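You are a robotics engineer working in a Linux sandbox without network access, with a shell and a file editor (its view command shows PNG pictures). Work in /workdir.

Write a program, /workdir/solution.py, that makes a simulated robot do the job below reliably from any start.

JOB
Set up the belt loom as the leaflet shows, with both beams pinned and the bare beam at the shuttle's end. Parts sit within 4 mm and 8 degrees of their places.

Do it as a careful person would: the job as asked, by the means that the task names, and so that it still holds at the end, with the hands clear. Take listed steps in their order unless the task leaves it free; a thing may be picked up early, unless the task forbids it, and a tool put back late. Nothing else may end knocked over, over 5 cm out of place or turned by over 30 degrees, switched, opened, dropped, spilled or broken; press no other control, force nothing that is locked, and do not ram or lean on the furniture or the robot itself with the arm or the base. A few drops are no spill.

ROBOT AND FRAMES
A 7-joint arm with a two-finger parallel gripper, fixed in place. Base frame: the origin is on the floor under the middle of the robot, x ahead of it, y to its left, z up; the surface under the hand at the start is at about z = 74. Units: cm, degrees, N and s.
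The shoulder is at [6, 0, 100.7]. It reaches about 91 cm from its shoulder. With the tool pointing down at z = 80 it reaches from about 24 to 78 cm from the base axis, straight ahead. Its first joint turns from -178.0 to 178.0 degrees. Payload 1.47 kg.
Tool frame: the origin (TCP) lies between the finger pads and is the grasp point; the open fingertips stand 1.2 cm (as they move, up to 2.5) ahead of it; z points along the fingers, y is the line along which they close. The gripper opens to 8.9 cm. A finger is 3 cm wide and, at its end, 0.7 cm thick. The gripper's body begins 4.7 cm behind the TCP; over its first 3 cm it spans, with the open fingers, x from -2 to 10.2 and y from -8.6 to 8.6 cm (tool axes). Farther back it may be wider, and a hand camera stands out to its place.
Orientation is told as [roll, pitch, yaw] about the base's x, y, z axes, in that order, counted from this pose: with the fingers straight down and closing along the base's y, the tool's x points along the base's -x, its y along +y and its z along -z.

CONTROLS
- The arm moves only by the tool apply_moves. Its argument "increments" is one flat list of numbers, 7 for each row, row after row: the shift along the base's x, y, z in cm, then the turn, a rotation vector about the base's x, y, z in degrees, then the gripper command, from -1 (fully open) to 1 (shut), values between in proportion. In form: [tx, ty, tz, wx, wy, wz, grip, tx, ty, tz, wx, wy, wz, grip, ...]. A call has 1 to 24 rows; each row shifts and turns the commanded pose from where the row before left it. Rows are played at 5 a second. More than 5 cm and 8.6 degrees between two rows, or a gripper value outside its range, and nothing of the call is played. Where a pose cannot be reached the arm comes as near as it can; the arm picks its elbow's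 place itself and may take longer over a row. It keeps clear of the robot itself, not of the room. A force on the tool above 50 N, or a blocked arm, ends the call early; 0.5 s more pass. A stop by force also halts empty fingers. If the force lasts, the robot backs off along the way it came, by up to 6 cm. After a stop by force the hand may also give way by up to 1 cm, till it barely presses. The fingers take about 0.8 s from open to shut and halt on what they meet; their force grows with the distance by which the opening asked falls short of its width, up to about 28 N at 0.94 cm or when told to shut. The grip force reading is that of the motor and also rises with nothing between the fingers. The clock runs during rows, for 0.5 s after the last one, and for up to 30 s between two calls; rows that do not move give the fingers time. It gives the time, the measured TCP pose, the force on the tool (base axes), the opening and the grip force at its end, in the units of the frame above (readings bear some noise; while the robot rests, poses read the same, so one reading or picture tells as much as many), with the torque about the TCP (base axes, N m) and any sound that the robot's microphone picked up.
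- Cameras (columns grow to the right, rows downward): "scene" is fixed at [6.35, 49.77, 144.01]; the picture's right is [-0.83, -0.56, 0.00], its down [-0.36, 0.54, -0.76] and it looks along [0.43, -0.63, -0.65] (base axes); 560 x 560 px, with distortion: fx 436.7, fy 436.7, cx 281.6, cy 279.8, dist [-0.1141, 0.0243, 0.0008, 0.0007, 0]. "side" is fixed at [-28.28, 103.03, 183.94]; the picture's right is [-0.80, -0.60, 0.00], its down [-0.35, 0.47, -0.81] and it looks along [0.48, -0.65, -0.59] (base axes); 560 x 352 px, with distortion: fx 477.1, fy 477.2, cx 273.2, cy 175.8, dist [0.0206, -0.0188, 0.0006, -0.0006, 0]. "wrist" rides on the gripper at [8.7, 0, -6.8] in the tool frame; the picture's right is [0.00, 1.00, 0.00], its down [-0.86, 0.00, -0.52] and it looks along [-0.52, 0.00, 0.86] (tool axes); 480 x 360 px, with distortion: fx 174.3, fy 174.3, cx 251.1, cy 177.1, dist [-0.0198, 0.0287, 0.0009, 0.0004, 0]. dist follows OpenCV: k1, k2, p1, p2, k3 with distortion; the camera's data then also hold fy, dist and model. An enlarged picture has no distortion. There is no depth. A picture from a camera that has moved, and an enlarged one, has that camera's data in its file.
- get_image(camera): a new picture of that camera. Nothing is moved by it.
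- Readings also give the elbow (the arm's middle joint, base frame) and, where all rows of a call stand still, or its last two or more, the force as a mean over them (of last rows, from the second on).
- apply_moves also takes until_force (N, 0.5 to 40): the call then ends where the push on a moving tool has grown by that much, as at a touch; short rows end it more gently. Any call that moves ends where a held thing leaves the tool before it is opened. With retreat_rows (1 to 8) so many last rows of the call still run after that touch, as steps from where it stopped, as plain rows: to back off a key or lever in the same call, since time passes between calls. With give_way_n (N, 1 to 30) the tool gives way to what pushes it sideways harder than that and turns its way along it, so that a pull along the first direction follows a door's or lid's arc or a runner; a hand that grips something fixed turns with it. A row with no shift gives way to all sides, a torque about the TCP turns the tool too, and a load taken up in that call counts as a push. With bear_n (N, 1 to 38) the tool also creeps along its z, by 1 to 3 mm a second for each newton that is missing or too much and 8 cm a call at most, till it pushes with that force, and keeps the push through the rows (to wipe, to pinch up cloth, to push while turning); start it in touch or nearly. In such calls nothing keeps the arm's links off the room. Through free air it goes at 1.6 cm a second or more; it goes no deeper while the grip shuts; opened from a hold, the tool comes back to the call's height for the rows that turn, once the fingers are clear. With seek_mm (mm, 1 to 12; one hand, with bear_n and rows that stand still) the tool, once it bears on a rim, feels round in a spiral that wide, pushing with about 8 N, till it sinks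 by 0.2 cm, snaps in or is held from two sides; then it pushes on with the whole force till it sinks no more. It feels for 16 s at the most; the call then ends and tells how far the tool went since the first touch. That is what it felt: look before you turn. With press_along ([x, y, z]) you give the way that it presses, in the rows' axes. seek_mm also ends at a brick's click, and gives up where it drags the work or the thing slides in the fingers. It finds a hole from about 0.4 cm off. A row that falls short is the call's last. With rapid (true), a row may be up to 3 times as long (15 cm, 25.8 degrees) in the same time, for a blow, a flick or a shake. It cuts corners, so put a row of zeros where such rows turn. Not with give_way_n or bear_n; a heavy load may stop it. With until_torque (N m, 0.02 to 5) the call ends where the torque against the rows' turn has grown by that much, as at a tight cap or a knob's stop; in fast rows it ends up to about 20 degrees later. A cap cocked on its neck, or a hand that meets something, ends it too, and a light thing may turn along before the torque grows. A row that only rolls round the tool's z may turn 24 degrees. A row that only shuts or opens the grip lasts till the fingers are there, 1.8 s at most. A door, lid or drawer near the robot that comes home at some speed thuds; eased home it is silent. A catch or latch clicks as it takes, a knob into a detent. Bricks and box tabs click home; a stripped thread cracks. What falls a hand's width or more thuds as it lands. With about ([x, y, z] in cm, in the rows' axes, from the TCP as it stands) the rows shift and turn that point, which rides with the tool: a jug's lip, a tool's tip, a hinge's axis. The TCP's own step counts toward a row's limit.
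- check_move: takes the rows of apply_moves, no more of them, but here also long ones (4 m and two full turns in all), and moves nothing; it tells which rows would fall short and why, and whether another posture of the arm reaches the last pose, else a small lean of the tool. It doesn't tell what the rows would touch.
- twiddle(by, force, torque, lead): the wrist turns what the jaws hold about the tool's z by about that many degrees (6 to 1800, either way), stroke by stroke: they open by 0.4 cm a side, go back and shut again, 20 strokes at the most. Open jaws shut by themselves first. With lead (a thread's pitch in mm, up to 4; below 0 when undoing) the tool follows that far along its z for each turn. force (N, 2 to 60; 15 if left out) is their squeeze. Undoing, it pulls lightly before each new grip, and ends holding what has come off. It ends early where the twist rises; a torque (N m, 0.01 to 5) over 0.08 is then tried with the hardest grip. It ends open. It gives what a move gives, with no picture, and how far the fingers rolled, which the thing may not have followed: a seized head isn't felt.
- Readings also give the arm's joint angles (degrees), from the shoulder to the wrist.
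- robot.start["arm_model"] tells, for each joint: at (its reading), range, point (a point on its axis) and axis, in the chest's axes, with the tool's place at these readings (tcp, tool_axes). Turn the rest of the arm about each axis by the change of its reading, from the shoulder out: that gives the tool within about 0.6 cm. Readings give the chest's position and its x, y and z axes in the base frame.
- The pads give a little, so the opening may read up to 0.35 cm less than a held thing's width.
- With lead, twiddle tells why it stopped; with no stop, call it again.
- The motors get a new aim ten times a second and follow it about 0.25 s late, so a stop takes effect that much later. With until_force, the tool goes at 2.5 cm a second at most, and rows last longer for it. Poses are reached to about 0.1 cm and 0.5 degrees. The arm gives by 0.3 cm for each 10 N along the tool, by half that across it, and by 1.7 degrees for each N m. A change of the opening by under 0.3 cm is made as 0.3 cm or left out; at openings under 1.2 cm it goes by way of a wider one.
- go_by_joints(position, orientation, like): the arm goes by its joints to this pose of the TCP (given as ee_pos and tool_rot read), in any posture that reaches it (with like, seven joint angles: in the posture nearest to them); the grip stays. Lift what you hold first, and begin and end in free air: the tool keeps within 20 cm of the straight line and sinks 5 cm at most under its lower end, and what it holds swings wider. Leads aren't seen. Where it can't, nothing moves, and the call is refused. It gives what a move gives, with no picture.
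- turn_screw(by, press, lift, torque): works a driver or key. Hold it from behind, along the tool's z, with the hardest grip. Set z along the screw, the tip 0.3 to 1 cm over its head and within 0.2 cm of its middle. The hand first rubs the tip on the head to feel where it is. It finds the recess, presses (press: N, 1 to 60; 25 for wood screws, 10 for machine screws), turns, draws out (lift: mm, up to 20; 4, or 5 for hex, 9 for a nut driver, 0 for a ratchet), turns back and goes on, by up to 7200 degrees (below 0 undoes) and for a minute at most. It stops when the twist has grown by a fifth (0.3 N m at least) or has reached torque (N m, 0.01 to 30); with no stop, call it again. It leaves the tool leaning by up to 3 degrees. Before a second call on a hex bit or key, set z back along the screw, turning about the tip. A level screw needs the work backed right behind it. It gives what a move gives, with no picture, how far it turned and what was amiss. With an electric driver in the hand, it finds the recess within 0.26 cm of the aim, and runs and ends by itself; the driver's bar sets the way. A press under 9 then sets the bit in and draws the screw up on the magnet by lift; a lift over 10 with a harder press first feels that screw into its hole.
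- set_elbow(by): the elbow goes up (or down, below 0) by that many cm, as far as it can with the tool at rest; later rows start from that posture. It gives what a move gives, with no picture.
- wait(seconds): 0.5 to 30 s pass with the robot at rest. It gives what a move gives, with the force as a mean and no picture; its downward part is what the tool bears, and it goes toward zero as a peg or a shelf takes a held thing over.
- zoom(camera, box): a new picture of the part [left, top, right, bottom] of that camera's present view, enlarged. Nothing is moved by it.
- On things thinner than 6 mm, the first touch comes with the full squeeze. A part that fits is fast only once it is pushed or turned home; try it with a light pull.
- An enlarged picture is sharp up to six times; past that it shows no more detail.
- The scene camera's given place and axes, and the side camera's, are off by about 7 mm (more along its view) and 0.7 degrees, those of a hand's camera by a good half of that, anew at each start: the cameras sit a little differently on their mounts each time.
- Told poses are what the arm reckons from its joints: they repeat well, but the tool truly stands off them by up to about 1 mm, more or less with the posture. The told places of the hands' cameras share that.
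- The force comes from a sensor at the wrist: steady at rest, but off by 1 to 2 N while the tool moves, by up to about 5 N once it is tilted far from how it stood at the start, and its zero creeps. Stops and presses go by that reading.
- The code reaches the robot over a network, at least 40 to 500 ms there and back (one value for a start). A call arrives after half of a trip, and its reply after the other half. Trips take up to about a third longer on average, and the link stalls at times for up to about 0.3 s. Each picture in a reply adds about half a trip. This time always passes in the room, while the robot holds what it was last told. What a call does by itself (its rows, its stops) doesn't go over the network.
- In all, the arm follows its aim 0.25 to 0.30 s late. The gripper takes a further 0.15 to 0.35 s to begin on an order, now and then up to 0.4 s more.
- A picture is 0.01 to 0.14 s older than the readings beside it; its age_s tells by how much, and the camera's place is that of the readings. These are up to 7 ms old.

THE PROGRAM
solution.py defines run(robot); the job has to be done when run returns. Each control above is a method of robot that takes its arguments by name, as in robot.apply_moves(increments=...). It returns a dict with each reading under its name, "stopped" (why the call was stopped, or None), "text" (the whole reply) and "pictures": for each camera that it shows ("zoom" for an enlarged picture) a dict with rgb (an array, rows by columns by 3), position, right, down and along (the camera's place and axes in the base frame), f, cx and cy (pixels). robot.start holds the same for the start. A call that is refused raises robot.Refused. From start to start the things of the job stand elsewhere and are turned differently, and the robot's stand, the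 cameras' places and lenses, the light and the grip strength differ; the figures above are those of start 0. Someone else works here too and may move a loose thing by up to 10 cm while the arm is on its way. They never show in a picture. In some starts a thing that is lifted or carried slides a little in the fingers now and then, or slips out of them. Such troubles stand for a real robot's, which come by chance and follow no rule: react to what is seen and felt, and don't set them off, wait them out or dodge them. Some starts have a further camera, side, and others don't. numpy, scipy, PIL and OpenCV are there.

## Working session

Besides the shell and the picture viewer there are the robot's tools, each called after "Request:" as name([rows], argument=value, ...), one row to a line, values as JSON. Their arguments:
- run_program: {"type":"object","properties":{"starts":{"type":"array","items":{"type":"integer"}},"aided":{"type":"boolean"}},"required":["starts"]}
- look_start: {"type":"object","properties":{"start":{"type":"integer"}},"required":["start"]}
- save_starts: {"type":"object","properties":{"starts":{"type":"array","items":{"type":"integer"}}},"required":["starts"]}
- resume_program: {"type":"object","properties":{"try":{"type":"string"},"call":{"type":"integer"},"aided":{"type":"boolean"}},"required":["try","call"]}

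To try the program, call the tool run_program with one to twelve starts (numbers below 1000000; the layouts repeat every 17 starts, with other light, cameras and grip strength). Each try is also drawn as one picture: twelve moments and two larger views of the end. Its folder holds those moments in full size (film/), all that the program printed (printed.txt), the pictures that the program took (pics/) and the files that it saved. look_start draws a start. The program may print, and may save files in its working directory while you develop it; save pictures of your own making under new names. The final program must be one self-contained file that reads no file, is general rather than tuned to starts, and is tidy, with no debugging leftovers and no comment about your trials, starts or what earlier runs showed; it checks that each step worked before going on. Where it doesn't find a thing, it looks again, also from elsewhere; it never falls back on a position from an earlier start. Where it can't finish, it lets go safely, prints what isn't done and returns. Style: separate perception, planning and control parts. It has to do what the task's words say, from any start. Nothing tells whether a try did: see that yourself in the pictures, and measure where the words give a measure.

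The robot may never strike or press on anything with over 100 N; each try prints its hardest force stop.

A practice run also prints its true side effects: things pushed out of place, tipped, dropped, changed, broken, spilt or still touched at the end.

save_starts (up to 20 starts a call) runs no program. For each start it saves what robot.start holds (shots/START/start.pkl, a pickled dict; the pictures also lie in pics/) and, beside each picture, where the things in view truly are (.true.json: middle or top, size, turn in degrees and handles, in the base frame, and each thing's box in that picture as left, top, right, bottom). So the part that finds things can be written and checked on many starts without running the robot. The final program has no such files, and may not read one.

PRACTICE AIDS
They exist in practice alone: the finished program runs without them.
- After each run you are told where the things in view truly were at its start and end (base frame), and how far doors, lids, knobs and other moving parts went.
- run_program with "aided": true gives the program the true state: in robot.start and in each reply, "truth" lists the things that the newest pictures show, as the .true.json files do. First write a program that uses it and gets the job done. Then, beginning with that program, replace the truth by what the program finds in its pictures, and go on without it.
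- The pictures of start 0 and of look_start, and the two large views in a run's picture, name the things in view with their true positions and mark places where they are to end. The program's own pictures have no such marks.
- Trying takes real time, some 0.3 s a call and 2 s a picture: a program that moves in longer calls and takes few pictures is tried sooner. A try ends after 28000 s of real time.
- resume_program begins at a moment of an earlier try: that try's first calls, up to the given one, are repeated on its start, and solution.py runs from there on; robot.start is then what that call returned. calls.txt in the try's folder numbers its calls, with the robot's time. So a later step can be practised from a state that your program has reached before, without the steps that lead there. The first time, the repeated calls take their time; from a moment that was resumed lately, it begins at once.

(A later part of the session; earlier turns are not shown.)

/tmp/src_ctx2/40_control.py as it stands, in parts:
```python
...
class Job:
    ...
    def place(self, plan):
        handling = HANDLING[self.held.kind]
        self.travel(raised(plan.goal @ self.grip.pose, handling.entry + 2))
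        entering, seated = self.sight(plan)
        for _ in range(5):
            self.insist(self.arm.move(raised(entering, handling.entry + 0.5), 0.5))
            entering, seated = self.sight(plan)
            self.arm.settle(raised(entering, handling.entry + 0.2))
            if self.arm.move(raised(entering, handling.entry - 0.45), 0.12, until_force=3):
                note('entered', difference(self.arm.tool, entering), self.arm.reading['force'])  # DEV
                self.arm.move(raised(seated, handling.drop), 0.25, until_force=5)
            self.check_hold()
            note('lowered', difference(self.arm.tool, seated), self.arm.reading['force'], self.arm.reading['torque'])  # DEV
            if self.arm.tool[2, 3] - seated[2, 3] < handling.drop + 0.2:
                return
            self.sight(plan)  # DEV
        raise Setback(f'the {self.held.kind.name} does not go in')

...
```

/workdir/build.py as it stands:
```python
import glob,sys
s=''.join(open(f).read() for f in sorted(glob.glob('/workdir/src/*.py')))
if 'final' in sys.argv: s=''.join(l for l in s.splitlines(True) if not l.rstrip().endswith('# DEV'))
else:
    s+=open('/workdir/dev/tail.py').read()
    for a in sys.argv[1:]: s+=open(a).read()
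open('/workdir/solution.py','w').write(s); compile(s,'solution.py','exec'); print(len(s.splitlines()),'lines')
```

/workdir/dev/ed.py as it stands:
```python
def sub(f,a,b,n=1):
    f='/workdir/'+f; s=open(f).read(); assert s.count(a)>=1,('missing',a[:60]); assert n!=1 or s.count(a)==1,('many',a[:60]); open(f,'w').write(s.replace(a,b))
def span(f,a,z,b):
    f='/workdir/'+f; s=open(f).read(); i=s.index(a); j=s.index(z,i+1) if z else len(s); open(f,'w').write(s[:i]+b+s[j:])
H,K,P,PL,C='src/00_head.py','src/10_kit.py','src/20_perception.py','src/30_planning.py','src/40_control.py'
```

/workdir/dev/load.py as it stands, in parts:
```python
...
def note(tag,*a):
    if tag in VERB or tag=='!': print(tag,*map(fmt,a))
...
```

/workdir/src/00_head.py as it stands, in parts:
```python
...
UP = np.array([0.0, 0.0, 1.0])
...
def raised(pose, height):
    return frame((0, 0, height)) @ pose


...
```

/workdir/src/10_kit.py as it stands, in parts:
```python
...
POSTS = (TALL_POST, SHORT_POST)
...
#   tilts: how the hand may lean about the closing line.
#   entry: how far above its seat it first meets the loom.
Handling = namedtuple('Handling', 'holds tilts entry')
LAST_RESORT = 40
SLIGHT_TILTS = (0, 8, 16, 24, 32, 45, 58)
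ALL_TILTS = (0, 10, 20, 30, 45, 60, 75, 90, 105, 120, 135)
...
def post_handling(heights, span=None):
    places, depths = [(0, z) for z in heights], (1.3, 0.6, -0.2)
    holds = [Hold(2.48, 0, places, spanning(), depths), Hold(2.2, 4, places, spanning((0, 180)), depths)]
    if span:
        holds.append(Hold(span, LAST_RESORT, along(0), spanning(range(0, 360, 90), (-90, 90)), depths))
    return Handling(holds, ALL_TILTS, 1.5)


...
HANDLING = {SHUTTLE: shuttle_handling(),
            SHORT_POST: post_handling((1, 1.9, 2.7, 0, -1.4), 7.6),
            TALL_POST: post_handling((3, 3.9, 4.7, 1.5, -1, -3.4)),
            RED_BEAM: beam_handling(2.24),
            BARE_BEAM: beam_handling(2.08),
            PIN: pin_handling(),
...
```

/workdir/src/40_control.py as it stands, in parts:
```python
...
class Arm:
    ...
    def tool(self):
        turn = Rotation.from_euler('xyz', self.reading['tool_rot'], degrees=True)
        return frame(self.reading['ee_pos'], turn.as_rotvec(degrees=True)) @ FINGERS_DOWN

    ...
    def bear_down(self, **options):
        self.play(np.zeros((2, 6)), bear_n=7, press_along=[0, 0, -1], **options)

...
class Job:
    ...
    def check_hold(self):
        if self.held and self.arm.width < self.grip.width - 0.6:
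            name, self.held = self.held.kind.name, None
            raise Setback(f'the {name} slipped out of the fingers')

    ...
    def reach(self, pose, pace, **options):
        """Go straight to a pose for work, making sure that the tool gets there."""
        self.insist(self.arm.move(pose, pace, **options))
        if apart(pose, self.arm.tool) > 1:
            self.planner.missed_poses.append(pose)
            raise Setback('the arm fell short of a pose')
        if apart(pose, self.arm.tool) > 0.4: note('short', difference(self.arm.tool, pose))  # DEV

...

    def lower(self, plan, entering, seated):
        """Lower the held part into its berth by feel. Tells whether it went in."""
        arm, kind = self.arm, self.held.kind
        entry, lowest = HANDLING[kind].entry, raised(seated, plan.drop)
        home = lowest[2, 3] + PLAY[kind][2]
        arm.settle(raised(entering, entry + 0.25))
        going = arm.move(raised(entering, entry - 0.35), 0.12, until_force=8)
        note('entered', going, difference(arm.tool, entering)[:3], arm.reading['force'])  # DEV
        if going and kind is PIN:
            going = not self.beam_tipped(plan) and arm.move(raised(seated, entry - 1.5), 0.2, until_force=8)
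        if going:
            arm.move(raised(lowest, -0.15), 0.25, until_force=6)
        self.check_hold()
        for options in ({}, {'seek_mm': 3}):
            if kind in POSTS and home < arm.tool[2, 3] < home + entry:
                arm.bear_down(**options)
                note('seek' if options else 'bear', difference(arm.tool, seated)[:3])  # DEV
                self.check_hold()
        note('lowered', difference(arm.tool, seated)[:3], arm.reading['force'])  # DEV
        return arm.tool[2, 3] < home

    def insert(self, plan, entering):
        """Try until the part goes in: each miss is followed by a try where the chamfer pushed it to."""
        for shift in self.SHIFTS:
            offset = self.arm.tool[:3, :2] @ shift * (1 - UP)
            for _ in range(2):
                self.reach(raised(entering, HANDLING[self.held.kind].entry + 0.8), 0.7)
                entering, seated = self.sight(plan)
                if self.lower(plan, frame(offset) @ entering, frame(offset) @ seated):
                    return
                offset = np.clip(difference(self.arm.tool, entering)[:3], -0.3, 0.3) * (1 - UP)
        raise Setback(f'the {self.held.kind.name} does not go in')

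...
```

```bash
cd /workdir && cat > dev/t18.py <<'E'
import re,glob,sys,numpy as np
nums=lambda s:[float(x) for x in re.findall(r'-?\d+\.\d+',s)]
for f in sorted(sum((glob.glob('/workdir/runs/%s*/log.txt'%a) for a in sys.argv[1:]),[])):
    cur=None; print(f.split('/')[-2],[l for l in open(f) if ' calibrate ' in l][-1].split(']')[0][12:])
    for l in open(f):
        w=l.split()
        if '==== plan' in l:
            cur=None
            if 'post' in l and 'drag' not in l: v=nums(l); cur=dict(k=w[3],yaw=v[12],tilt=v[11],ev=[]); 
        elif cur is not None:
            a=np.radians(cur['yaw']); R=np.array([[np.cos(a),np.sin(a)],[np.sin(a),-np.cos(a)]])
            if w[1] in('entered','bear','seek','lowered'):
                v=nums(l); cur['ev'].append('%s(%.2f %.2f %.2f)'%(w[1][0],*(R@v[:2]),v[2])+('f(%.0f %.0f %.0f)'%(*(R@v[3:5]),v[5]) if w[1]=='entered' else ''))
            if w[1]=='truth-held': cur['th']=nums(l)[:3]
            if w[1]=='base': cur['base']=R@nums(l)[:2]
            if w[1]=='check': print('  ',cur['k'][0],'%4.0f %3.0f'%(cur['yaw'],cur['tilt']),cur.get('th'),*cur['ev'][:-1],'base moved',cur['base'].round(2)); cur=None
E
python3 dev/t18.py 052
```

```text
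052_start122  [-0.21 0.23 0.25|-0.1 0.2 -0.4
   s  -79   0 [0.07, -0.1, -0.02] e(-0.02 0.05 1.25)f(0 -0 -0) base moved [-0.01  0.01]
   s  101  -0 [0.02, 0.07, -0.05] e(-0.01 0.08 1.10)f(-0 0 -0) base moved [ 0.02 -0.01]
   s  101   0 [0.02, 0.07, -0.05] e(-0.01 -0.02 1.16)f(-0 0 -0) base moved [0.01 0.01]
   s   11 -20 [0.11, 0.05, 0.07] e(-0.04 -0.02 1.09)f(-0 0 -0) base moved [ 0.01 -0.03]
   t  -79  -0 [0.1, -0.04, -0.07] e(0.02 -0.06 1.06)f(-0 -0 -1) base moved [-0.01 -0.01]
   t  101  -0 [0.05, 0.06, 0.02] e(-0.02 0.03 1.10)f(0 0 -0) base moved [-0.03  0.01]
052_start123  [0.35 0.44 -0.59|0.1 -0.0 0.2
   s  -95  -0 [0.05, -0.05, -0.01] e(-0.02 0.07 1.15)f(0 -0 -0) base moved [ 0.05 -0.  ]
   s  -95  -0 [0.06, -0.06, -0.02] e(-0.06 -0.00 1.14)f(-0 -0 -0) base moved [-0.03  0.  ]
   s  -95 -10 [0.03, -0.02, -0.07] e(-0.04 0.02 1.12)f(-0 -0 0) base moved [0. 0.]
   s  -95 -20 [0.04, -0.07, -0.02] e(-0.02 0.01 1.33)f(0 0 3) b(-0.03 0.00 1.32) s(-0.05 0.14 -0.03) base moved [0.   0.01]
   t  -95   0 [-0.02, -0.1, -0.06] e(0.02 -0.07 1.34)f(-1 -1 2) b(-0.02 -0.06 1.29) s(-0.15 -0.04 -0.06) base moved [-0.03 -0.03]
   t  -95   0 [0.04, -0.08, -0.08] e(-0.03 -0.01 1.29)f(1 1 2) base moved [-0.   -0.01]
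052_start124  [-0.24 -0.40 -0.18|-0.4 -0.2 0.3
   s    2   0 [0.06, 0.05, -0.04] e(-0.09 0.02 1.19)f(0 0 -0) base moved [0. 0.]
   s    2 -10 [0.12, 0.09, -0.07] e(-0.00 0.03 1.34)f(-2 -1 4) b(-0.00 0.04 1.32) s(-0.23 -0.04 -0.05) base moved [-0.03 -0.  ]
   s    2  10 [0.09, 0.05, -0.08] e(-0.02 0.02 1.37)f(-2 0 4) b(-0.00 0.01 1.36) s(-0.22 0.12 0.01) base moved [ 0.02 -0.01]Traceback (most recent call last):
  File "/workdir/dev/t18.py", line 16, in <module>
    if w[1]=='check': print('  ',cur['k'][0],'%4.0f %3.0f'%(cur['yaw'],cur['tilt']),cur.get('th'),*cur['ev'][:-1],'base moved',cur['base'].round(2)); cur=None
                                                                                                                               ~~~^^^^^^^^
KeyError: 'base'
```

```bash
cd /workdir && sed -i "s/cur\['base'\].round(2)/np.round(cur.get('base',0),2)/" dev/t18.py && python3 dev/t18.py 052 | tail -n +15 | sed 's/base moved/bm/' | cut -c1-150
```

```text
052_start124  [-0.24 -0.40 -0.18|-0.4 -0.2 0.3
   s    2   0 [0.06, 0.05, -0.04] e(-0.09 0.02 1.19)f(0 0 -0) bm [0. 0.]
   s    2 -10 [0.12, 0.09, -0.07] e(-0.00 0.03 1.34)f(-2 -1 4) b(-0.00 0.04 1.32) s(-0.23 -0.04 -0.05) bm [-0.03 -0.  ]
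   s    2  10 [0.09, 0.05, -0.08] e(-0.02 0.02 1.37)f(-2 0 4) b(-0.00 0.01 1.36) s(-0.22 0.12 0.01) bm [ 0.02 -0.01]
   t   90   0 [-0.0, -0.02, 0.19] bm 0
   s  135   0 [-0.14, 0.03, 0.27] bm 0
   s -178  45 [0.01, 0.08, -0.01] e(-0.06 -0.02 1.13)f(0 -0 1) bm [-0.03  0.01]
   t    2  -0 [-0.0, 0.04, 0.01] e(-0.03 -0.01 1.12)f(0 -0 -1) bm [0.01 0.03]
   t    2   0 [0.07, 0.07, -0.08] e(-0.05 -0.02 1.10)f(0 0 -0) bm [0.01 0.  ]
052_start125  [-0.03 0.29 0.05|-0.2 0.2 0.1
   s   -1  -0 [0.03, 0.01, -0.01] e(-0.06 -0.04 1.33)f(-4 1 6) b(-0.04 -0.05 0.71) s(-0.60 0.63 -0.07) bm [-0.12  0.48]
   s   -0   0 [-0.04, -0.08, -0.0] e(0.02 0.02 1.30)f(-1 -1 3) b(-0.01 0.02 1.26) s(-0.23 0.03 -0.11) bm [-0.06 -0.04]
   s   -0   0 [0.0, -0.07, 0.0] e(-0.02 0.03 1.30)f(-2 -1 3) b(-0.03 0.03 1.29) s(-0.24 0.05 -0.06) bm [ 0.01 -0.02]
   s   -0 -10 [-0.07, 0.03, 0.03] e(0.02 -0.01 1.39)f(-2 0 4) b(-0.01 0.03 0.80) s(-0.28 0.02 0.02) bm [-0.22  0.21]
   t    0   0 [-0.07, -0.07, -0.0] e(0.02 0.06 1.32)f(-1 -0 3) b(-0.00 0.08 0.69) s(-0.35 0.30 -0.12) bm [-0.06  0.27]
   t    1   0 [-0.03, -0.04, 0.03] e(0.03 0.02 1.14)f(0 -0 -0) bm [-0.02 -0.  ]
052_start126  [-0.39 0.20 -0.74|-0.7 0.1 0.1
   s   -1   0 [0.23, 0.09, -0.1] e(0.00 0.00 1.33)f(-2 0 5) b(-0.02 -0.01 1.30) s(-0.30 0.06 -0.00) bm [-0.03  0.02]
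   s   -1   0 [0.18, 0.15, -0.14] e(-0.06 0.04 1.21)f(-1 0 2) b(-0.05 0.01 0.65) s(-0.55 -0.04 -0.11) bm [-0.23  0.09]
   s   -1 -10 [0.17, 0.12, -0.17] e(-0.02 -0.02 1.12)f(-0 0 -0) bm [0.   0.01]
   s  179 -20 [-0.04, -0.07, -0.1] e(-0.04 -0.02 1.26)f(-1 0 2) bm [0.01 0.01]
   t   -1   0 [0.15, 0.13, 0.01] e(0.00 0.07 1.14)f(-0 -0 -0) bm [-0.02 -0.01]
   t   -1   0 [0.19, 0.12, -0.06] e(0.01 0.03 1.30)f(-1 -0 1) b(0.04 0.02 1.27) s(-0.22 0.00 -0.08) bm [-0.03  0.01]
052_start127  [-0.06 0.33 -0.05|-0.2 0.3 0.0
   s   -2   0 [0.14, -0.02, -0.09] e(0.03 0.01 1.35)f(-2 0 5) b(0.02 0.01 1.31) s(-0.32 0.02 -0.09) bm [0.02 0.01]
   s   -2   0 [0.09, 0.01, -0.09] e(0.02 -0.01 1.28)f(-1 -0 3) b(0.01 -0.00 1.24) s(-0.24 -0.00 -0.10) bm [-0.02  0.03]
   s  178  -0 [0.05, 0.02, -0.02] e(-0.05 0.04 1.17)f(-1 1 0) bm [0.   0.02]
   s   -2   0 [0.03, 0.01, -0.04] e(-0.00 -0.02 1.33)f(-2 -1 3) b(-0.01 -0.03 0.83) s(-0.12 -0.20 -0.06) bm [-0.15 -0.19]
   t   -2   0 [0.06, 0.01, -0.07] e(-0.07 0.00 1.10)f(-0 -0 -0) bm [0.01 0.01]
   t   -2   0 [0.09, 0.0, -0.16] e(-0.03 -0.02 1.29)f(-2 -0 3) b(-0.02 -0.03 0.84) s(-0.23 0.24 -0.12) bm [-0.12  0.35]
052_start128  [-0.37 0.15 -0.65|-0.8 0.1 -0.0
   s   70  -0 [-0.02, 0.04, -0.06] e(-0.06 0.02 1.09)f(-2 -1 -1) bm [0. 0.]
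   s -110  -0 [0.02, -0.03, -0.03] e(-0.10 0.02 1.15)f(-0 -0 -0) bm [-0.01  0.  ]
   s -110 -10 [0.02, -0.03, 0.02] e(-0.06 0.02 1.21)f(0 0 -0) bm [0.   0.01]
   s   90   0 [-0.2, -0.01, 0.16] bm 0
   s -110  45 [0.13, 0.04, -0.24] e(-0.07 0.02 1.11)f(-2 -1 -1) bm [0.   0.03]
   t -110   0 [0.1, -0.0, -0.01] e(-0.02 -0.08 1.36)f(-0 2 6) b(-0.06 -0.02 0.71) s(-0.11 0.23 -0.10) bm [0. 0.]
   t -110   0 [0.05, -0.02, -0.05] e(-0.04 0.05 1.15)f(-1 -1 -1) bm [0.01 0.03]
052_start129  [-0.33 0.38 -0.25|-0.0 0.0 -0.2
   s  113  10 [-0.0, -0.03, -0.07] e(-0.03 -0.02 1.21)f(-1 -0 -1) bm [ 0.01 -0.01]
   s  -67  10 [0.15, -0.03, -0.06] e(-0.04 -0.02 1.36)f(-2 -0 3) b(-0.04 -0.02 1.35) s(-0.10 0.10 0.03) bm [-0.03 -0.02]
   s  -67  10 [0.14, -0.05, -0.01] e(-0.02 -0.06 1.32)f(-2 1 5) b(-0.06 0.01 1.01) s(-0.03 0.74 -0.06) bm [0.07 0.31]
   s   45   0 [-0.12, 0.09, 0.18] bm 0
   s   23  45 [0.08, -0.07, 0.05] e(0.03 -0.03 1.57)f(-0 -1 1) b(0.05 -0.06 1.57) s(-0.35 -0.14 0.14) bm [ 0.01 -0.15]
   t  -67   0 [0.15, -0.05, 0.06] e(-0.03 -0.00 1.38)f(-2 0 4) b(-0.05 -0.01 1.35) s(-0.15 0.20 0.02) bm [-0.    0.01]
   t  -68   0 [0.1, 0.02, -0.01] e(0.01 -0.08 1.42)f(-2 0 5) b(0.01 -0.10 1.36) s(-0.09 0.06 -0.01) bm [-0.   -0.02]
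052_start130  [-0.11 0.42 -0.80|-0.6 -0.1 -0.1
   s   -2  -0 [0.11, 0.03, -0.09] e(-0.02 0.04 1.26)f(-1 1 2) b(-0.04 0.05 1.24) s(-0.10 0.06 -0.13) bm [-0.03 -0.02]
   s   -2  -0 [0.06, 0.01, -0.11] e(0.04 -0.00 1.37)f(-1 2 4) b(0.04 -0.02 1.36) s(-0.15 0.13 -0.07) bm [ 0.05 -0.03]
   s   -1   0 [0.04, 0.01, -0.06] e(0.04 0.05 1.36)f(-0 1 0) b(0.05 0.05 1.36) s(-0.13 -0.06 0.02) bm [0.02 0.03]
   s   -2  -0 [0.09, -0.02, -0.12] e(0.01 -0.02 1.38)f(-1 1 4) b(-0.01 -0.01 1.36) s(-0.20 -0.00 -0.02) bm [0.01 0.01]
   t   -2  -0 [0.06, -0.06, -0.12] e(-0.04 -0.02 1.26)f(0 1 2) b(-0.04 -0.04 0.80) s(-0.35 0.20 -0.20) bm [-0.02  0.09]
   t   -1 -10 [0.07, 0.02, -0.13] e(-0.01 0.00 1.21)f(0 1 1) b(-0.03 0.03 0.58) s(-0.28 0.22 -0.26) bm [0.   0.01]
052_start131  [0.03 0.26 -0.50|-0.2 0.1 -0.1
   s   82   0 [-0.01, 0.02, -0.09] e(-0.03 -0.02 1.20)f(-0 -1 -1) bm [-0.01  0.  ]
   s   82   0 [0.11, 0.03, -0.07] e(0.01 0.02 1.27)f(-1 -1 1) b(0.03 -0.00 0.65) s(0.09 -0.43 -0.26) bm [ 0.09 -0.36]
   s   82   0 [0.1, -0.02, 0.01] e(-0.08 0.08 1.26)f(-2 -0 2) b(-0.07 0.09 1.26) s(-0.08 -0.02 -0.08) bm [-0.04  0.03]
   s   82 -10 [0.02, -0.04, -0.0] e(-0.02 -0.01 1.14)f(-3 -0 0) bm [ 0.03 -0.01]
   t   82   0 [-0.02, 0.03, -0.03] e(0.05 -0.01 1.15)f(-1 0 -0) bm [-0.01  0.01]
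   t  -98  -0 [0.02, 0.07, -0.0] e(0.00 0.00 1.20)f(1 0 -1) bm [0.   0.02]
052_start132  [0.31 -0.07 0.39|-0.1 -0.1 -0.3
   s -114   0 [0.01, -0.04, -0.06] e(0.01 -0.05 1.36)f(-2 0 3) b(-0.04 0.03 0.92) s(0.06 -0.15 -0.10) bm [ 0.07 -0.06]
   s -114  -0 [0.04, -0.06, -0.01] e(0.00 0.00 1.19)f(-0 -0 0) bm [-0.03  0.  ]
   s -114   0 [0.04, -0.07, -0.0] e(-0.07 -0.07 1.29)f(-1 1 1) b(-0.05 -0.02 0.65) s(-1.00 0.14 -0.09) bm [-0.31  0.14]
   s -113   0 [-0.01, -0.05, -0.0] e(-0.03 0.01 1.02)f(-0 0 -1) bm [0.   0.01]
   s -112 -20 [0.07, -0.03, -0.05] e(-0.01 0.06 1.17)f(-1 1 -0) bm [-0.02  0.01]
   t -112   0 [0.02, -0.02, 0.04] e(-0.01 -0.04 1.13)f(-1 -0 -1) bm [-0.04 -0.02]
   t -112   0 [-0.01, -0.06, 0.0] e(-0.05 0.01 1.12)f(-1 1 -1) bm [-0.01 -0.01]
052_start133  [-0.08 -0.27 -0.35|-0.0 0.2 0.3
   s  -83  -0 [0.04, 0.01, -0.08] e(-0.05 -0.03 1.13)f(-2 -0 0) bm [0.02 0.01]
   s   96  -0 [0.03, -0.01, -0.1] e(-0.04 -0.02 1.10)f(-2 0 -0) bm [ 0.03 -0.02]
   s  -84  10 [0.08, -0.03, -0.09] e(-0.10 0.03 1.20)f(-1 -1 1) bm [0.04 0.  ]
   s  -45   0 [-0.09, 0.07, 0.07] bm 0
   s    7  45 [0.03, -0.06, -0.03] e(-0.02 -0.00 1.19)f(1 -0 -0) bm [-0.01 -0.01]
   t   97   0 [0.05, -0.0, -0.07] e(0.00 -0.01 1.22)f(-0 0 0) bm [-0.01  0.01]
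   t   97   0 [0.03, -0.04, -0.04] e(0.00 -0.04 1.07)f(-0 0 -0) bm [-0.01  0.05]
```

```bash
cd /workdir && sed "s/'post' in l/' pin ' in l/; s/\[:-1\]//" dev/t18.py > /tmp/t.py && python3 /tmp/t.py 051 052 | grep -v start | sed 's/base moved.*//' | cut -c1-190; for k in beam shuttle rod; do sed "s/'post' in l/'$k' in l/; s/\[:-1\]//" dev/t18.py > /tmp/t.py; python3 /tmp/t.py 051 052 | grep -v start | sed 's/base moved.*//' > /tmp/o3; python3 - <<E
import re,numpy as np
R=[[float(x) for x in re.findall(r'-?\d+\.?\d*',l)] for l in open('/tmp/o3') if 'e(' in l and 'None' not in l]
A=np.array([r[:14] for r in R]); print('$k',len(R),'retries',sum(len(r)>14 for r in R),A.mean(0)[2:].round(2))
E
done
```

```text
   p -128   0 [0.1, -0.07, -0.14] e(0.05 0.01 6.42)f(-0 0 -1) l(0.01 -0.05 0.08) 
   p   82  -0 [0.08, 0.09, -0.03] e(0.01 -0.00 6.44)f(1 -0 -1) l(0.03 -0.01 0.08) 
   p -127  -0 [0.17, 0.0, -0.06] e(-0.05 -0.04 6.45)f(-0 1 -1) l(0.01 0.05 0.05) 
   p  -90   4 [0.1, -0.03, 0.25] 
   p   -7  30 [0.07, -0.02, -0.03] e(0.00 0.09 6.46)f(-1 -1 -1) l(-0.02 -0.01 1.44) 
   p  -87   0 [-0.09, -0.0, 0.08] e(-0.03 -0.04 6.36)f(-0 -0 -1) l(0.11 0.07 0.05) 
   p   63  -0 [-0.02, -0.1, -0.01] e(-0.05 -0.07 6.43)f(1 0 -1) l(0.04 -0.02 0.02) 
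   p -174  -0 [0.01, -0.01, 0.08] e(0.00 -0.01 6.48)f(-1 -1 -0) l(0.02 -0.02 -0.01) 
   p  -39  -0 [-0.04, -0.04, 0.03] e(-0.04 -0.03 6.46)f(1 0 -0) l(-0.00 -0.04 0.09) 
   p  -19  -0 [0.12, -0.0, -0.01] e(0.04 -0.00 6.43)f(-0 -0 -1) l(0.04 0.02 0.06) 
   p   41 -10 [0.08, 0.02, 0.05] e(0.01 0.05 6.41)f(-0 -1 -0) l(0.07 0.06 0.06) 
   p  130  -0 [0.08, -0.06, -0.13] e(0.03 -0.03 6.43)f(-0 -0 -0) l(0.02 -0.02 0.10) 
   p   -5 -10 [0.12, 0.03, -0.02] e(0.00 0.00 6.53)f(-0 1 -0) l(0.02 0.01 0.27) 
   p   92   0 [-0.02, 0.01, 0.08] e(0.07 -0.05 6.39)f(0 -0 0) l(-0.02 -0.03 0.05) 
   p  122  10 [0.02, 0.03, -0.09] e(0.06 0.04 6.46)f(0 0 -0) l(-0.01 -0.04 0.12) 
   p -104  -0 [0.05, -0.03, -0.03] e(-0.04 -0.05 6.44)f(-0 -0 0) l(-0.03 0.06 0.11) 
   p -149   0 [0.13, 0.01, 0.01] e(-0.03 -0.03 6.37)f(-0 0 -0) l(0.03 0.01 0.07) 
   p   14 -10 [0.14, 0.06, -0.04] e(0.08 0.02 6.45)f(0 -0 0) l(0.01 -0.04 0.04) 
   p   60 -20 [-0.03, 0.2, 0.0] e(-0.00 0.01 6.49)f(0 0 0) l(-0.09 0.04 0.04) 
   p   73   0 [-0.02, -0.01, 0.08] e(-0.03 0.05 6.51)f(0 -0 -1) l(-0.04 -0.08 0.05) 
   p   13   0 [0.06, -0.04, -0.01] e(0.04 -0.03 6.49)f(-0 -1 -1) l(-0.00 -0.04 -0.00) 
   p  -20  10 [-0.01, -0.0, 0.06] e(0.01 0.01 6.46)f(0 -0 -1) l(0.02 0.03 0.10) 
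   p  -95 -10 [0.06, -0.07, -0.1] e(-0.04 0.01 6.38)f(-0 -0 -1) l(0.05 0.01 0.08) 
   p   -8   0 [0.1, -0.02, -0.02] e(0.02 -0.00 6.39)f(0 0 -1) l(0.07 0.03 0.10) 
   p  -83 -10 [0.03, -0.05, -0.02] e(-0.05 -0.08 6.45)f(0 0 -1) l(0.05 0.02 0.04) 
   p -151   1 [0.2, -0.01, -0.19] e(-0.03 -0.04 6.44)f(-0 -1 -0) l(-0.04 0.00 0.05) 
   p  -91   0 [0.37, -0.03, -0.55] e(-0.06 0.05 6.43)f(1 -1 -0) l(0.06 -0.02 0.06) 
   p  142  -0 [0.01, -0.09, -0.05] e(0.03 0.02 6.39)f(0 -1 -1) l(-0.04 0.05 0.05) 
   p   37  -0 [-0.02, 0.02, 0.0] e(0.02 0.09 6.38)f(-1 -0 -1) l(-0.08 0.06 0.09) 
   p  113  -0 [0.05, -0.05, -0.09] e(-0.02 0.00 6.48)f(0 0 -1) l(0.02 -0.03 0.22) 
   p  -97 -10 [0.08, -0.08, 0.04] e(-0.00 -0.01 6.43)f(-1 0 -0) l(0.00 0.02 0.00) 
   p  -83  -0 [-0.04, -0.01, -0.1] e(-0.04 -0.03 6.39)f(0 0 -0) l(0.03 0.03 0.04) 
   p -128   0 [0.09, 0.01, -0.11] e(-0.01 0.03 6.43)f(1 0 -0) l(-0.02 -0.05 0.10) 
beam 33 retries 0 [-0.03  0.    0.02  0.01 -0.01  2.43 -0.03  0.09 -0.58  0.    0.02  0.03]
shuttle 16 retries 0 [-0.04  0.    0.03  0.01  0.02  0.24  0.   -0.06 -0.06  0.02  0.01  0.05]
rod 16 retries 0 [-0.04 -0.02  0.02  0.02  0.    2.15  0.12 -0.19 -0.06  0.01  0.02  0.05]
```

```bash
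cd /workdir && python3 - <<'E'
exec(open('dev/ed.py').read())
sub(K,"""#   entry: how far above its seat it first meets the loom.
Handling = namedtuple('Handling', 'holds tilts entry')""","""#   entry: how far above its seat it first meets the loom.
#   aim: a shift along the tool's x, for a part that looks farther from the camera than it is.
Handling = namedtuple('Handling', 'holds tilts entry aim', defaults=[0])""")
sub(K,"return Handling(holds, ALL_TILTS, 1.5)","return Handling(holds, ALL_TILTS, 1.5, -0.07)")
span(C,"        for options in ({}, {'seek_mm': 3}):","        note('lowered'","""        if kind in POSTS:
            self.press_in(home, entry)
""")
sub(C,"    def lower(self, plan, entering, seated):",'''    def press_in(self, home, entry):
        """Bear lightly on a post for as long as it sinks; where it sticks, feel round for its socket."""
        stalls = 0
        for _ in range(7):
            height = self.arm.tool[2, 3]
            if stalls > 1 or not home < height < home + entry:
                break
            self.arm.bear_down(**({'seek_mm': 3} if stalls else {}))
            note('seek' if stalls else 'bear', self.arm.tool[:3, 3] * UP - home * UP)  # DEV
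            self.check_hold()
            stalls = stalls + 1 if self.arm.tool[2, 3] > height - 0.15 else 0

    def lower(self, plan, entering, seated):''')
sub(C,"""        for shift in self.SHIFTS:
            offset = self.arm.tool[:3, :2] @ shift * (1 - UP)
            for _ in range(2):
                self.reach(raised(entering, HANDLING[self.held.kind].entry + 0.8), 0.7)""","""        handling = HANDLING[self.held.kind]
        for x, y in self.SHIFTS:
            offset = self.arm.tool[:3, :2] @ (x + handling.aim, y) * (1 - UP)
            for _ in range(2):
                self.reach(raised(entering, handling.entry + 0.8), 0.7)""")
E
python3 build.py
```

```text
2268 lines
```

Request:
run_program(starts=[125,126,127,129,130,132,122,133], aided=true)

```text
start 125: the program ran to its end; ended at 619 s after 413 calls; force stops 0; side effects: none; picture: runs/053_start125/film.png
truly, at the start (base frame, cm): loom base middle [50.6, 6.7, 75.3], turned -91.0 degrees; short post middle [69.4, 35.9, 77.8], turned -82.0 degrees; short post middle [63.9, 13.2, 77.8], turned 150.0 degrees; short post middle [41.3, 33.3, 77.8], turned 51.0 degrees; short post middle [34.5, 15.1, 77.8], turned 139.0 degrees; tall post middle [55.0, 34.0, 80.8], turned -90.0 degrees; tall post middle [55.0, 28.0, 80.8], turned -90.0 degrees; red warp beam middle [53.1, -14.3, 75.2], turned -83.0 degrees; bare beam middle [48.0, -20.9, 75.2], turned -88.0 degrees; heddle rod middle [44.7, -29.1, 77.9], turned -83.0 degrees; brass pin middle [42.2, -33.4, 78.9], turned -83.0 degrees; brass pin middle [48.1, -32.7, 78.9], turned -83.0 degrees; weaving shuttle middle [29.0, 28.1, 75.2], turned -124.0 degrees; post rack middle [52.0, 34.0, 75.3], turned -90.0 degrees
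truly, at the end (base frame, cm): loom base middle [50.6, 6.7, 75.3], turned -91.0 degrees; short post middle [55.7, 20.1, 78.8], turned 89.0 degrees; short post middle [46.0, 20.3, 78.8], turned -92.0 degrees; short post middle [45.5, -6.7, 78.8], turned 89.0 degrees; short post middle [55.1, -6.9, 78.8], turned 89.0 degrees; tall post middle [45.8, 9.3, 80.8], turned -91.0 degrees; tall post middle [55.4, 9.1, 80.8], turned 89.0 degrees; red warp beam middle [50.9, 20.2, 81.0], turned 89.0 degrees; bare beam middle [50.3, -6.8, 81.0], turned -91.0 degrees; heddle rod middle [50.7, 9.2, 84.8], turned 89.0 degrees; brass pin middle [43.1, 20.4, 79.7], turned -32.0 degrees; brass pin middle [42.5, -6.6, 79.7], turned -60.0 degrees; weaving shuttle middle [50.5, 1.2, 77.2], turned 88.0 degrees; leaflet middle [77.1, 9.4, 87.3], turned -89.0 degrees; pin rack middle [44.9, -30.6, 75.8], turned -83.0 degrees; post rack middle [52.0, 34.0, 75.3], turned -90.0 degrees

start 126: the program ran to its end; ended at 640 s after 492 calls; force stops 0; side effects: none; picture: runs/053_start126/film.png
truly, at the start (base frame, cm): loom base middle [50.3, -9.5, 75.3], turned -91.0 degrees; short post middle [60.1, 13.9, 77.8], turned -123.0 degrees; short post middle [25.1, -1.6, 77.8], turned -161.0 degrees; short post middle [30.9, -0.6, 77.8], turned 23.0 degrees; short post middle [61.5, 24.0, 77.8], turned -54.0 degrees; tall post middle [51.2, 22.9, 80.8], turned -100.0 degrees; tall post middle [50.1, 17.0, 80.8], turned -100.0 degrees; red warp beam middle [42.6, -31.6, 75.2], turned -97.0 degrees; bare beam middle [45.5, -39.2, 75.2], turned -99.0 degrees; heddle rod middle [58.8, -47.7, 77.9], turned -101.0 degrees; brass pin middle [55.1, -51.0, 78.9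], turned -101.0 degrees; brass pin middle [61.0, -52.2, 78.9], turned -101.0 degrees; weaving shuttle middle [33.6, 22.0, 75.2], turned -123.0 degrees; post rack middle [48.2, 23.5, 75.3], turned -100.0 degrees; leaflet middle [76.6, -6.8, 87.3], turned -83.0 degrees
truly, at the end (base frame, cm): loom base middle [50.3, -9.5, 75.3], turned -91.0 degrees; short post middle [54.8, -23.1, 78.8], turned -92.0 degrees; short post middle [45.2, -22.9, 78.8], turned -92.0 degrees; short post middle [55.5, 3.9, 78.8], turned 89.0 degrees; short post middle [45.8, 4.1, 78.8], turned -92.0 degrees; tall post middle [45.6, -6.9, 80.8], turned -91.0 degrees; tall post middle [55.2, -7.1, 80.8], turned -91.0 degrees; red warp beam middle [50.6, 4.0, 81.0], turned -92.0 degrees; bare beam middle [50.0, -23.0, 81.0], turned 89.0 degrees; heddle rod middle [50.3, -7.0, 84.8], turned 89.0 degrees; brass pin middle [42.8, 4.2, 79.7], turned -87.0 degrees; brass pin middle [42.1, -22.9, 79.7], turned -139.0 degrees; weaving shuttle middle [50.2, -15.0, 77.2], turned 89.0 degrees; leaflet middle [76.6, -6.8, 87.3], turned -83.0 degrees; pin rack middle [58.5, -49.2, 75.8], turned -101.0 degrees; post rack middle [48.2, 23.5, 75.3], turned -100.0 degrees

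start 127: the program ran to its end; ended at 652 s after 476 calls; force stops 0; side effects: none; picture: runs/053_start127/film.png
truly, at the start (base frame, cm): loom base middle [36.5, -5.6, 75.3], turned -92.0 degrees; short post middle [61.6, 14.0, 77.8], turned 153.0 degrees; short post middle [55.1, -0.6, 77.8], turned -64.0 degrees; short post middle [50.4, 2.4, 77.8], turned 92.0 degrees; short post middle [61.7, 30.6, 77.8], turned -9.0 degrees; tall post middle [52.7, 24.3, 80.8], turned -79.0 degrees; tall post middle [53.8, 18.4, 80.8], turned -79.0 degrees; red warp beam middle [49.6, -26.2, 75.2], turned -84.0 degrees; bare beam middle [50.4, -33.6, 75.2], turned -90.0 degrees; heddle rod middle [42.8, -44.4, 77.9], turned -107.0 degrees; brass pin middle [38.7, -47.3, 78.9], turned -107.0 degrees; brass pin middle [44.5, -49.1, 78.9], turned -107.0 degrees; weaving shuttle middle [35.5, 22.7, 75.2], turned -59.0 degrees; pin rack middle [42.4, -45.8, 75.8], turned -107.0 degrees
truly, at the end (base frame, cm): loom base middle [36.5, -5.6, 75.3], turned -92.0 degrees; short post middle [40.9, -19.3, 78.8], turned -92.0 degrees; short post middle [31.2, -19.0, 78.8], turned 88.0 degrees; short post middle [41.9, 7.7, 78.8], turned 88.0 degrees; short post middle [32.3, 8.1, 78.8], turned 88.0 degrees; tall post middle [41.5, -3.4, 80.8], turned -92.0 degrees; tall post middle [31.9, -2.9, 80.8], turned -92.0 degrees; red warp beam middle [37.0, 7.9, 81.0], turned 88.0 degrees; bare beam middle [36.0, -19.2, 81.0], turned 88.0 degrees; heddle rod middle [36.5, -3.2, 84.8], turned -92.0 degrees; brass pin middle [28.2, -18.8, 79.7], turned 108.0 degrees; brass pin middle [29.2, 8.2, 79.7], turned 82.0 degrees; weaving shuttle middle [36.3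, -11.2, 77.2], turned 88.0 degrees; pin rack middle [42.4, -45.8, 75.8], turned -107.0 degrees; post rack middle [49.7, 23.7, 75.3], turned -79.0 degrees

start 129: the program ran to its end; ended at 815 s after 574 calls; force stops 0; side effects: none; picture: runs/053_start129/film.png
truly, at the start (base frame, cm): loom base middle [41.8, 3.9, 75.3], turned -157.0 degrees; short post middle [47.0, 44.6, 75.2], turned 89.0 degrees; short post middle [59.2, 31.9, 77.8], turned -111.0 degrees; short post middle [60.5, 22.9, 77.8], turned 121.0 degrees; short post middle [70.8, 34.2, 77.8], turned -88.0 degrees; tall post middle [52.1, 30.3, 80.8], turned -85.0 degrees; tall post middle [52.6, 24.3, 80.8], turned -85.0 degrees; red warp beam middle [37.0, -20.4, 75.2], turned -110.0 degrees; bare beam middle [48.0, -27.5, 75.2], turned -90.0 degrees; heddle rod middle [42.5, -37.7, 77.9], turned -123.0 degrees; brass pin middle [37.8, -39.5, 78.9], turned -123.0 degrees; brass pin middle [42.8, -42.7, 78.9], turned -123.0 degrees; weaving shuttle middle [31.3, 27.4, 75.2], turned 21.0 degrees; post rack middle [49.1, 30.1, 75.3], turned -85.0 degrees
truly, at the end (base frame, cm): loom base middle [41.8, 3.9, 75.3], turned -157.0 degrees; short post middle [27.5, 3.1, 78.8], turned -157.0 degrees; short post middle [31.2, -5.7, 78.8], turned 23.0 degrees; short post middle [52.4, 13.6, 78.8], turned 22.0 degrees; short post middle [56.1, 4.7, 78.8], turned 23.0 degrees; tall post middle [42.2, 9.3, 80.8], turned 23.0 degrees; tall post middle [45.9, 0.5, 80.8], turned -157.0 degrees; red warp beam middle [54.3, 9.1, 81.0], turned 22.0 degrees; bare beam middle [29.4, -1.3, 81.0], turned 23.0 degrees; heddle rod middle [44.1, 4.9, 84.8], turned 23.0 degrees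; brass pin middle [51.3, 16.4, 79.7], turned -177.0 degrees; brass pin middle [26.4, 5.8, 79.7], turned 102.0 degrees; weaving shuttle middle [36.8, 1.8, 77.2], turned -157.0 degrees; leaflet middle [76.6, -7.6, 87.3], turned -88.0 degrees; post rack middle [49.1, 30.1, 75.3], turned -85.0 degrees; pin rack middle [41.6, -39.0, 75.8], turned -123.0 degrees

start 130: the program ran to its end; ended at 571 s after 462 calls; force stops 0; side effects: none; picture: runs/053_start130/film.png
truly, at the start (base frame, cm): loom base middle [55.3, 4.8, 75.3], turned -91.0 degrees; short post middle [38.9, 31.5, 77.8], turned -152.0 degrees; short post middle [69.4, 14.1, 77.8], turned 129.0 degrees; short post middle [40.3, -9.9, 77.8], turned 44.0 degrees; short post middle [35.0, 25.1, 77.8], turned -19.0 degrees; tall post middle [64.3, 36.5, 80.8], turned -110.0 degrees; tall post middle [62.3, 30.9, 80.8], turned -110.0 degrees; red warp beam middle [60.6, -17.6, 75.2], turned -87.0 degrees; bare beam middle [60.2, -22.7, 75.2], turned -86.0 degrees; heddle rod middle [50.8, -31.8, 77.9], turned -108.0 degrees; brass pin middle [46.7, -34.6, 78.9], turned -108.0 degrees; brass pin middle [52.4, -36.5, 78.9], turned -108.0 degrees; weaving shuttle middle [39.8, 15.0, 75.2], turned 164.0 degrees; pin rack middle [50.3, -33.2, 75.8], turned -108.0 degrees
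truly, at the end (base frame, cm): loom base middle [55.3, 4.8, 75.3], turned -92.0 degrees; short post middle [50.2, -8.6, 78.8], turned 89.0 degrees; short post middle [59.8, -8.9, 78.8], turned -91.0 degrees; short post middle [60.5, 18.2, 78.8], turned 89.0 degrees; short post middle [50.9, 18.4, 78.8], turned -92.0 degrees; tall post middle [60.2, 7.2, 80.8], turned 89.0 degrees; tall post middle [50.6, 7.4, 80.8], turned 89.0 degrees; red warp beam middle [55.8, 18.3, 81.0], turned -91.0 degrees; bare beam middle [55.1, -8.7, 81.0], turned -92.0 degrees; heddle rod middle [55.4, 7.3, 84.8], turned -91.0 degrees; brass pin middle [47.3, -8.5, 79.7], turned 36.0 degrees; brass pin middle [48.0, 18.4, 79.7], turned 124.0 degrees; weaving shuttle middle [55.2, -0.7, 77.2], turned 88.0 degrees; leaflet middle [84.4, 5.3, 87.3], turned -90.0 degrees; pin rack middle [50.3, -33.2, 75.8], turned -108.0 degrees

start 132: the program ran to its end; ended at 650 s after 464 calls; force stops 0; side effects: none; picture: runs/053_start132/film.png
truly, at the start (base frame, cm): loom base middle [49.7, -8.0, 75.3], turned -24.0 degrees; short post middle [35.5, 13.4, 77.8], turned 45.0 degrees; short post middle [77.6, 24.7, 77.8], turned -98.0 degrees; short post middle [69.0, 12.5, 77.8], turned 52.0 degrees; short post middle [57.8, 34.0, 77.8], turned 44.0 degrees; tall post middle [61.1, 18.9, 80.8], turned -88.0 degrees; tall post middle [61.4, 12.9, 80.8], turned -88.0 degrees; red warp beam middle [55.4, -30.0, 75.2], turned -91.0 degrees; bare beam middle [59.0, -39.1, 75.2], turned -94.0 degrees; heddle rod middle [48.6, -48.1, 77.9], turned -96.0 degrees; brass pin middle [45.2, -51.8, 78.9], turned -96.0 degrees; brass pin middle [51.2, -52.4, 78.9],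 turned -96.0 degrees; weaving shuttle middle [44.7, 27.0, 75.2], turned -155.0 degrees; pin rack middle [48.4, -49.6, 75.8], turned -96.0 degrees
truly, at the end (base frame, cm): loom base middle [49.7, -8.0, 75.3], turned -24.0 degrees; short post middle [39.4, 1.8, 78.8], turned -24.0 degrees; short post middle [64.0, -9.1, 78.8], turned -24.0 degrees; short post middle [60.1, -17.9, 78.8], turned 156.0 degrees; short post middle [35.4, -7.0, 78.8], turned 156.0 degrees; tall post middle [45.5, -11.4, 80.8], turned -24.0 degrees; tall post middle [49.4, -2.7, 80.8], turned 156.0 degrees; red warp beam middle [37.4, -2.6, 81.0], turned 156.0 degrees; bare beam middle [62.0, -13.5, 81.0], turned -24.0 degrees; heddle rod middle [47.5, -7.0, 84.8], turned 156.0 degrees; brass pin middle [34.2, -9.7, 79.7], turned -139.0 degrees; brass pin middle [58.9, -20.6, 79.7], turned 112.0 degrees; weaving shuttle middle [54.7, -10.3, 77.2], turned -24.0 degrees; leaflet middle [83.5, -6.3, 87.3], turned -95.0 degrees; pin rack middle [48.4, -49.6, 75.8], turned -96.0 degrees; post rack middle [58.1, 18.7, 75.3], turned -88.0 degrees

start 122: the program ran to its end; ended at 714 s after 508 calls; force stops 0; side effects: none; picture: runs/053_start122/film.png
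truly, at the start (base frame, cm): loom base middle [48.5, 3.0, 75.3], turned 11.0 degrees; short post middle [66.8, 26.1, 77.8], turned -36.0 degrees; short post middle [43.4, 19.1, 77.8], turned 66.0 degrees; short post middle [65.2, 18.8, 77.8], turned 15.0 degrees; short post middle [68.3, 43.3, 77.8], turned 37.0 degrees; tall post middle [59.1, 31.1, 80.8], turned -93.0 degrees; tall post middle [58.8, 25.1, 80.8], turned -93.0 degrees; red warp beam middle [55.5, -12.8, 75.2], turned -90.0 degrees; bare beam middle [60.4, -17.6, 75.2], turned -90.0 degrees; heddle rod middle [67.7, -32.0, 77.9], turned -107.0 degrees; brass pin middle [63.6, -34.9, 78.9], turned -107.0 degrees; brass pin middle [69.4, -36.7, 78.9], turned -107.0 degrees; weaving shuttle middle [40.0, 41.1, 75.2], turned 116.0 degrees; pin rack middle [67.2, -33.4, 75.8], turned -107.0 degrees
truly, at the end (base frame, cm): loom base middle [48.5, 3.0, 75.3], turned 11.0 degrees; short post middle [62.7, 0.9, 78.8], turned 11.0 degrees; short post middle [34.3, 5.2, 78.8], turned -169.0 degrees; short post middle [36.2, -4.2, 78.8], turned 11.0 degrees; short post middle [60.8, 10.3, 78.8], turned 11.0 degrees; tall post middle [47.0, -2.1, 80.8], turned 11.0 degrees; tall post middle [45.1, 7.3, 80.8], turned -169.0 degrees; red warp beam middle [35.3, 0.5, 81.0], turned -169.0 degrees; bare beam middle [61.8, 5.6, 81.0], turned 11.0 degrees; heddle rod middle [46.1, 2.5, 84.8], turned 11.0 degrees; brass pin middle [36.8, -7.2, 79.7], turned 62.0 degrees; brass pin middle [63.3, -2.0, 79.7], turned -54.0 degrees; weaving shuttle middle [53.9, 4.2, 77.2], turned 11.0 degrees; leaflet middle [83.8, 7.0, 87.3], turned -93.0 degrees; pin rack middle [67.2, -33.4, 75.8], turned -107.0 degrees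; post rack middle [56.1, 31.2, 75.3], turned -93.0 degrees

start 133: the program ran to its end; ended at 682 s after 457 calls; force stops 0; side effects: none; picture: runs/053_start133/film.png
truly, at the start (base frame, cm): loom base middle [46.7, -1.4, 75.3], turned -173.0 degrees; short post middle [54.2, 50.9, 77.8], turned -77.0 degrees; short post middle [31.4, 19.8, 77.8], turned -159.0 degrees; short post middle [45.6, 17.3, 75.2], turned 26.0 degrees; short post middle [34.7, 34.6, 77.8], turned -13.0 degrees; tall post middle [60.8, 24.7, 80.8], turned -87.0 degrees; tall post middle [61.0, 18.7, 80.8], turned -87.0 degrees; red warp beam middle [46.8, -17.6, 75.2], turned -94.0 degrees; bare beam middle [46.6, -23.3, 75.2], turned -86.0 degrees; heddle rod middle [49.2, -33.8, 77.9], turned -122.0 degrees; brass pin middle [44.5, -35.6, 78.9], turned -122.0 degrees; brass pin middle [49.6, -38.8, 78.9], turned -122.0 degrees; weaving shuttle middle [42.2, 21.7, 75.2], turned -87.0 degrees; pin rack middle [48.4, -35.1, 75.8], turned -122.0 degrees
truly, at the end (base frame, cm): loom base middle [46.7, -1.4, 75.3], turned -173.0 degrees; short post middle [32.7, 1.8, 78.8], turned 6.0 degrees; short post middle [59.6, 4.9, 78.8], turned 7.0 degrees; short post middle [33.8, -7.7, 78.8], turned -174.0 degrees; short post middle [60.6, -4.6, 78.8], turned 7.0 degrees; tall post middle [49.7, -5.9, 80.8], turned -174.0 degrees; tall post middle [48.7, 3.7, 80.8], turned 6.0 degrees; red warp beam middle [60.1, 0.1, 81.0], turned 7.0 degrees; bare beam middle [33.3, -2.9, 81.0], turned -173.0 degrees; heddle rod middle [49.2, -1.1, 84.8], turned 6.0 degrees; brass pin middle [59.2, 7.9, 79.7], turned -75.0 degrees; brass pin middle [32.5, 4.9,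 79.7], turned -131.0 degrees; weaving shuttle middle [41.3, -2.1, 77.2], turned 7.0 degrees; pin rack middle [48.4, -35.1, 75.8], turned -122.0 degrees; leaflet middle [78.1, 0.0, 87.3], turned -87.0 degrees; post rack middle [57.8, 24.5, 75.3], turned -87.0 degrees
```

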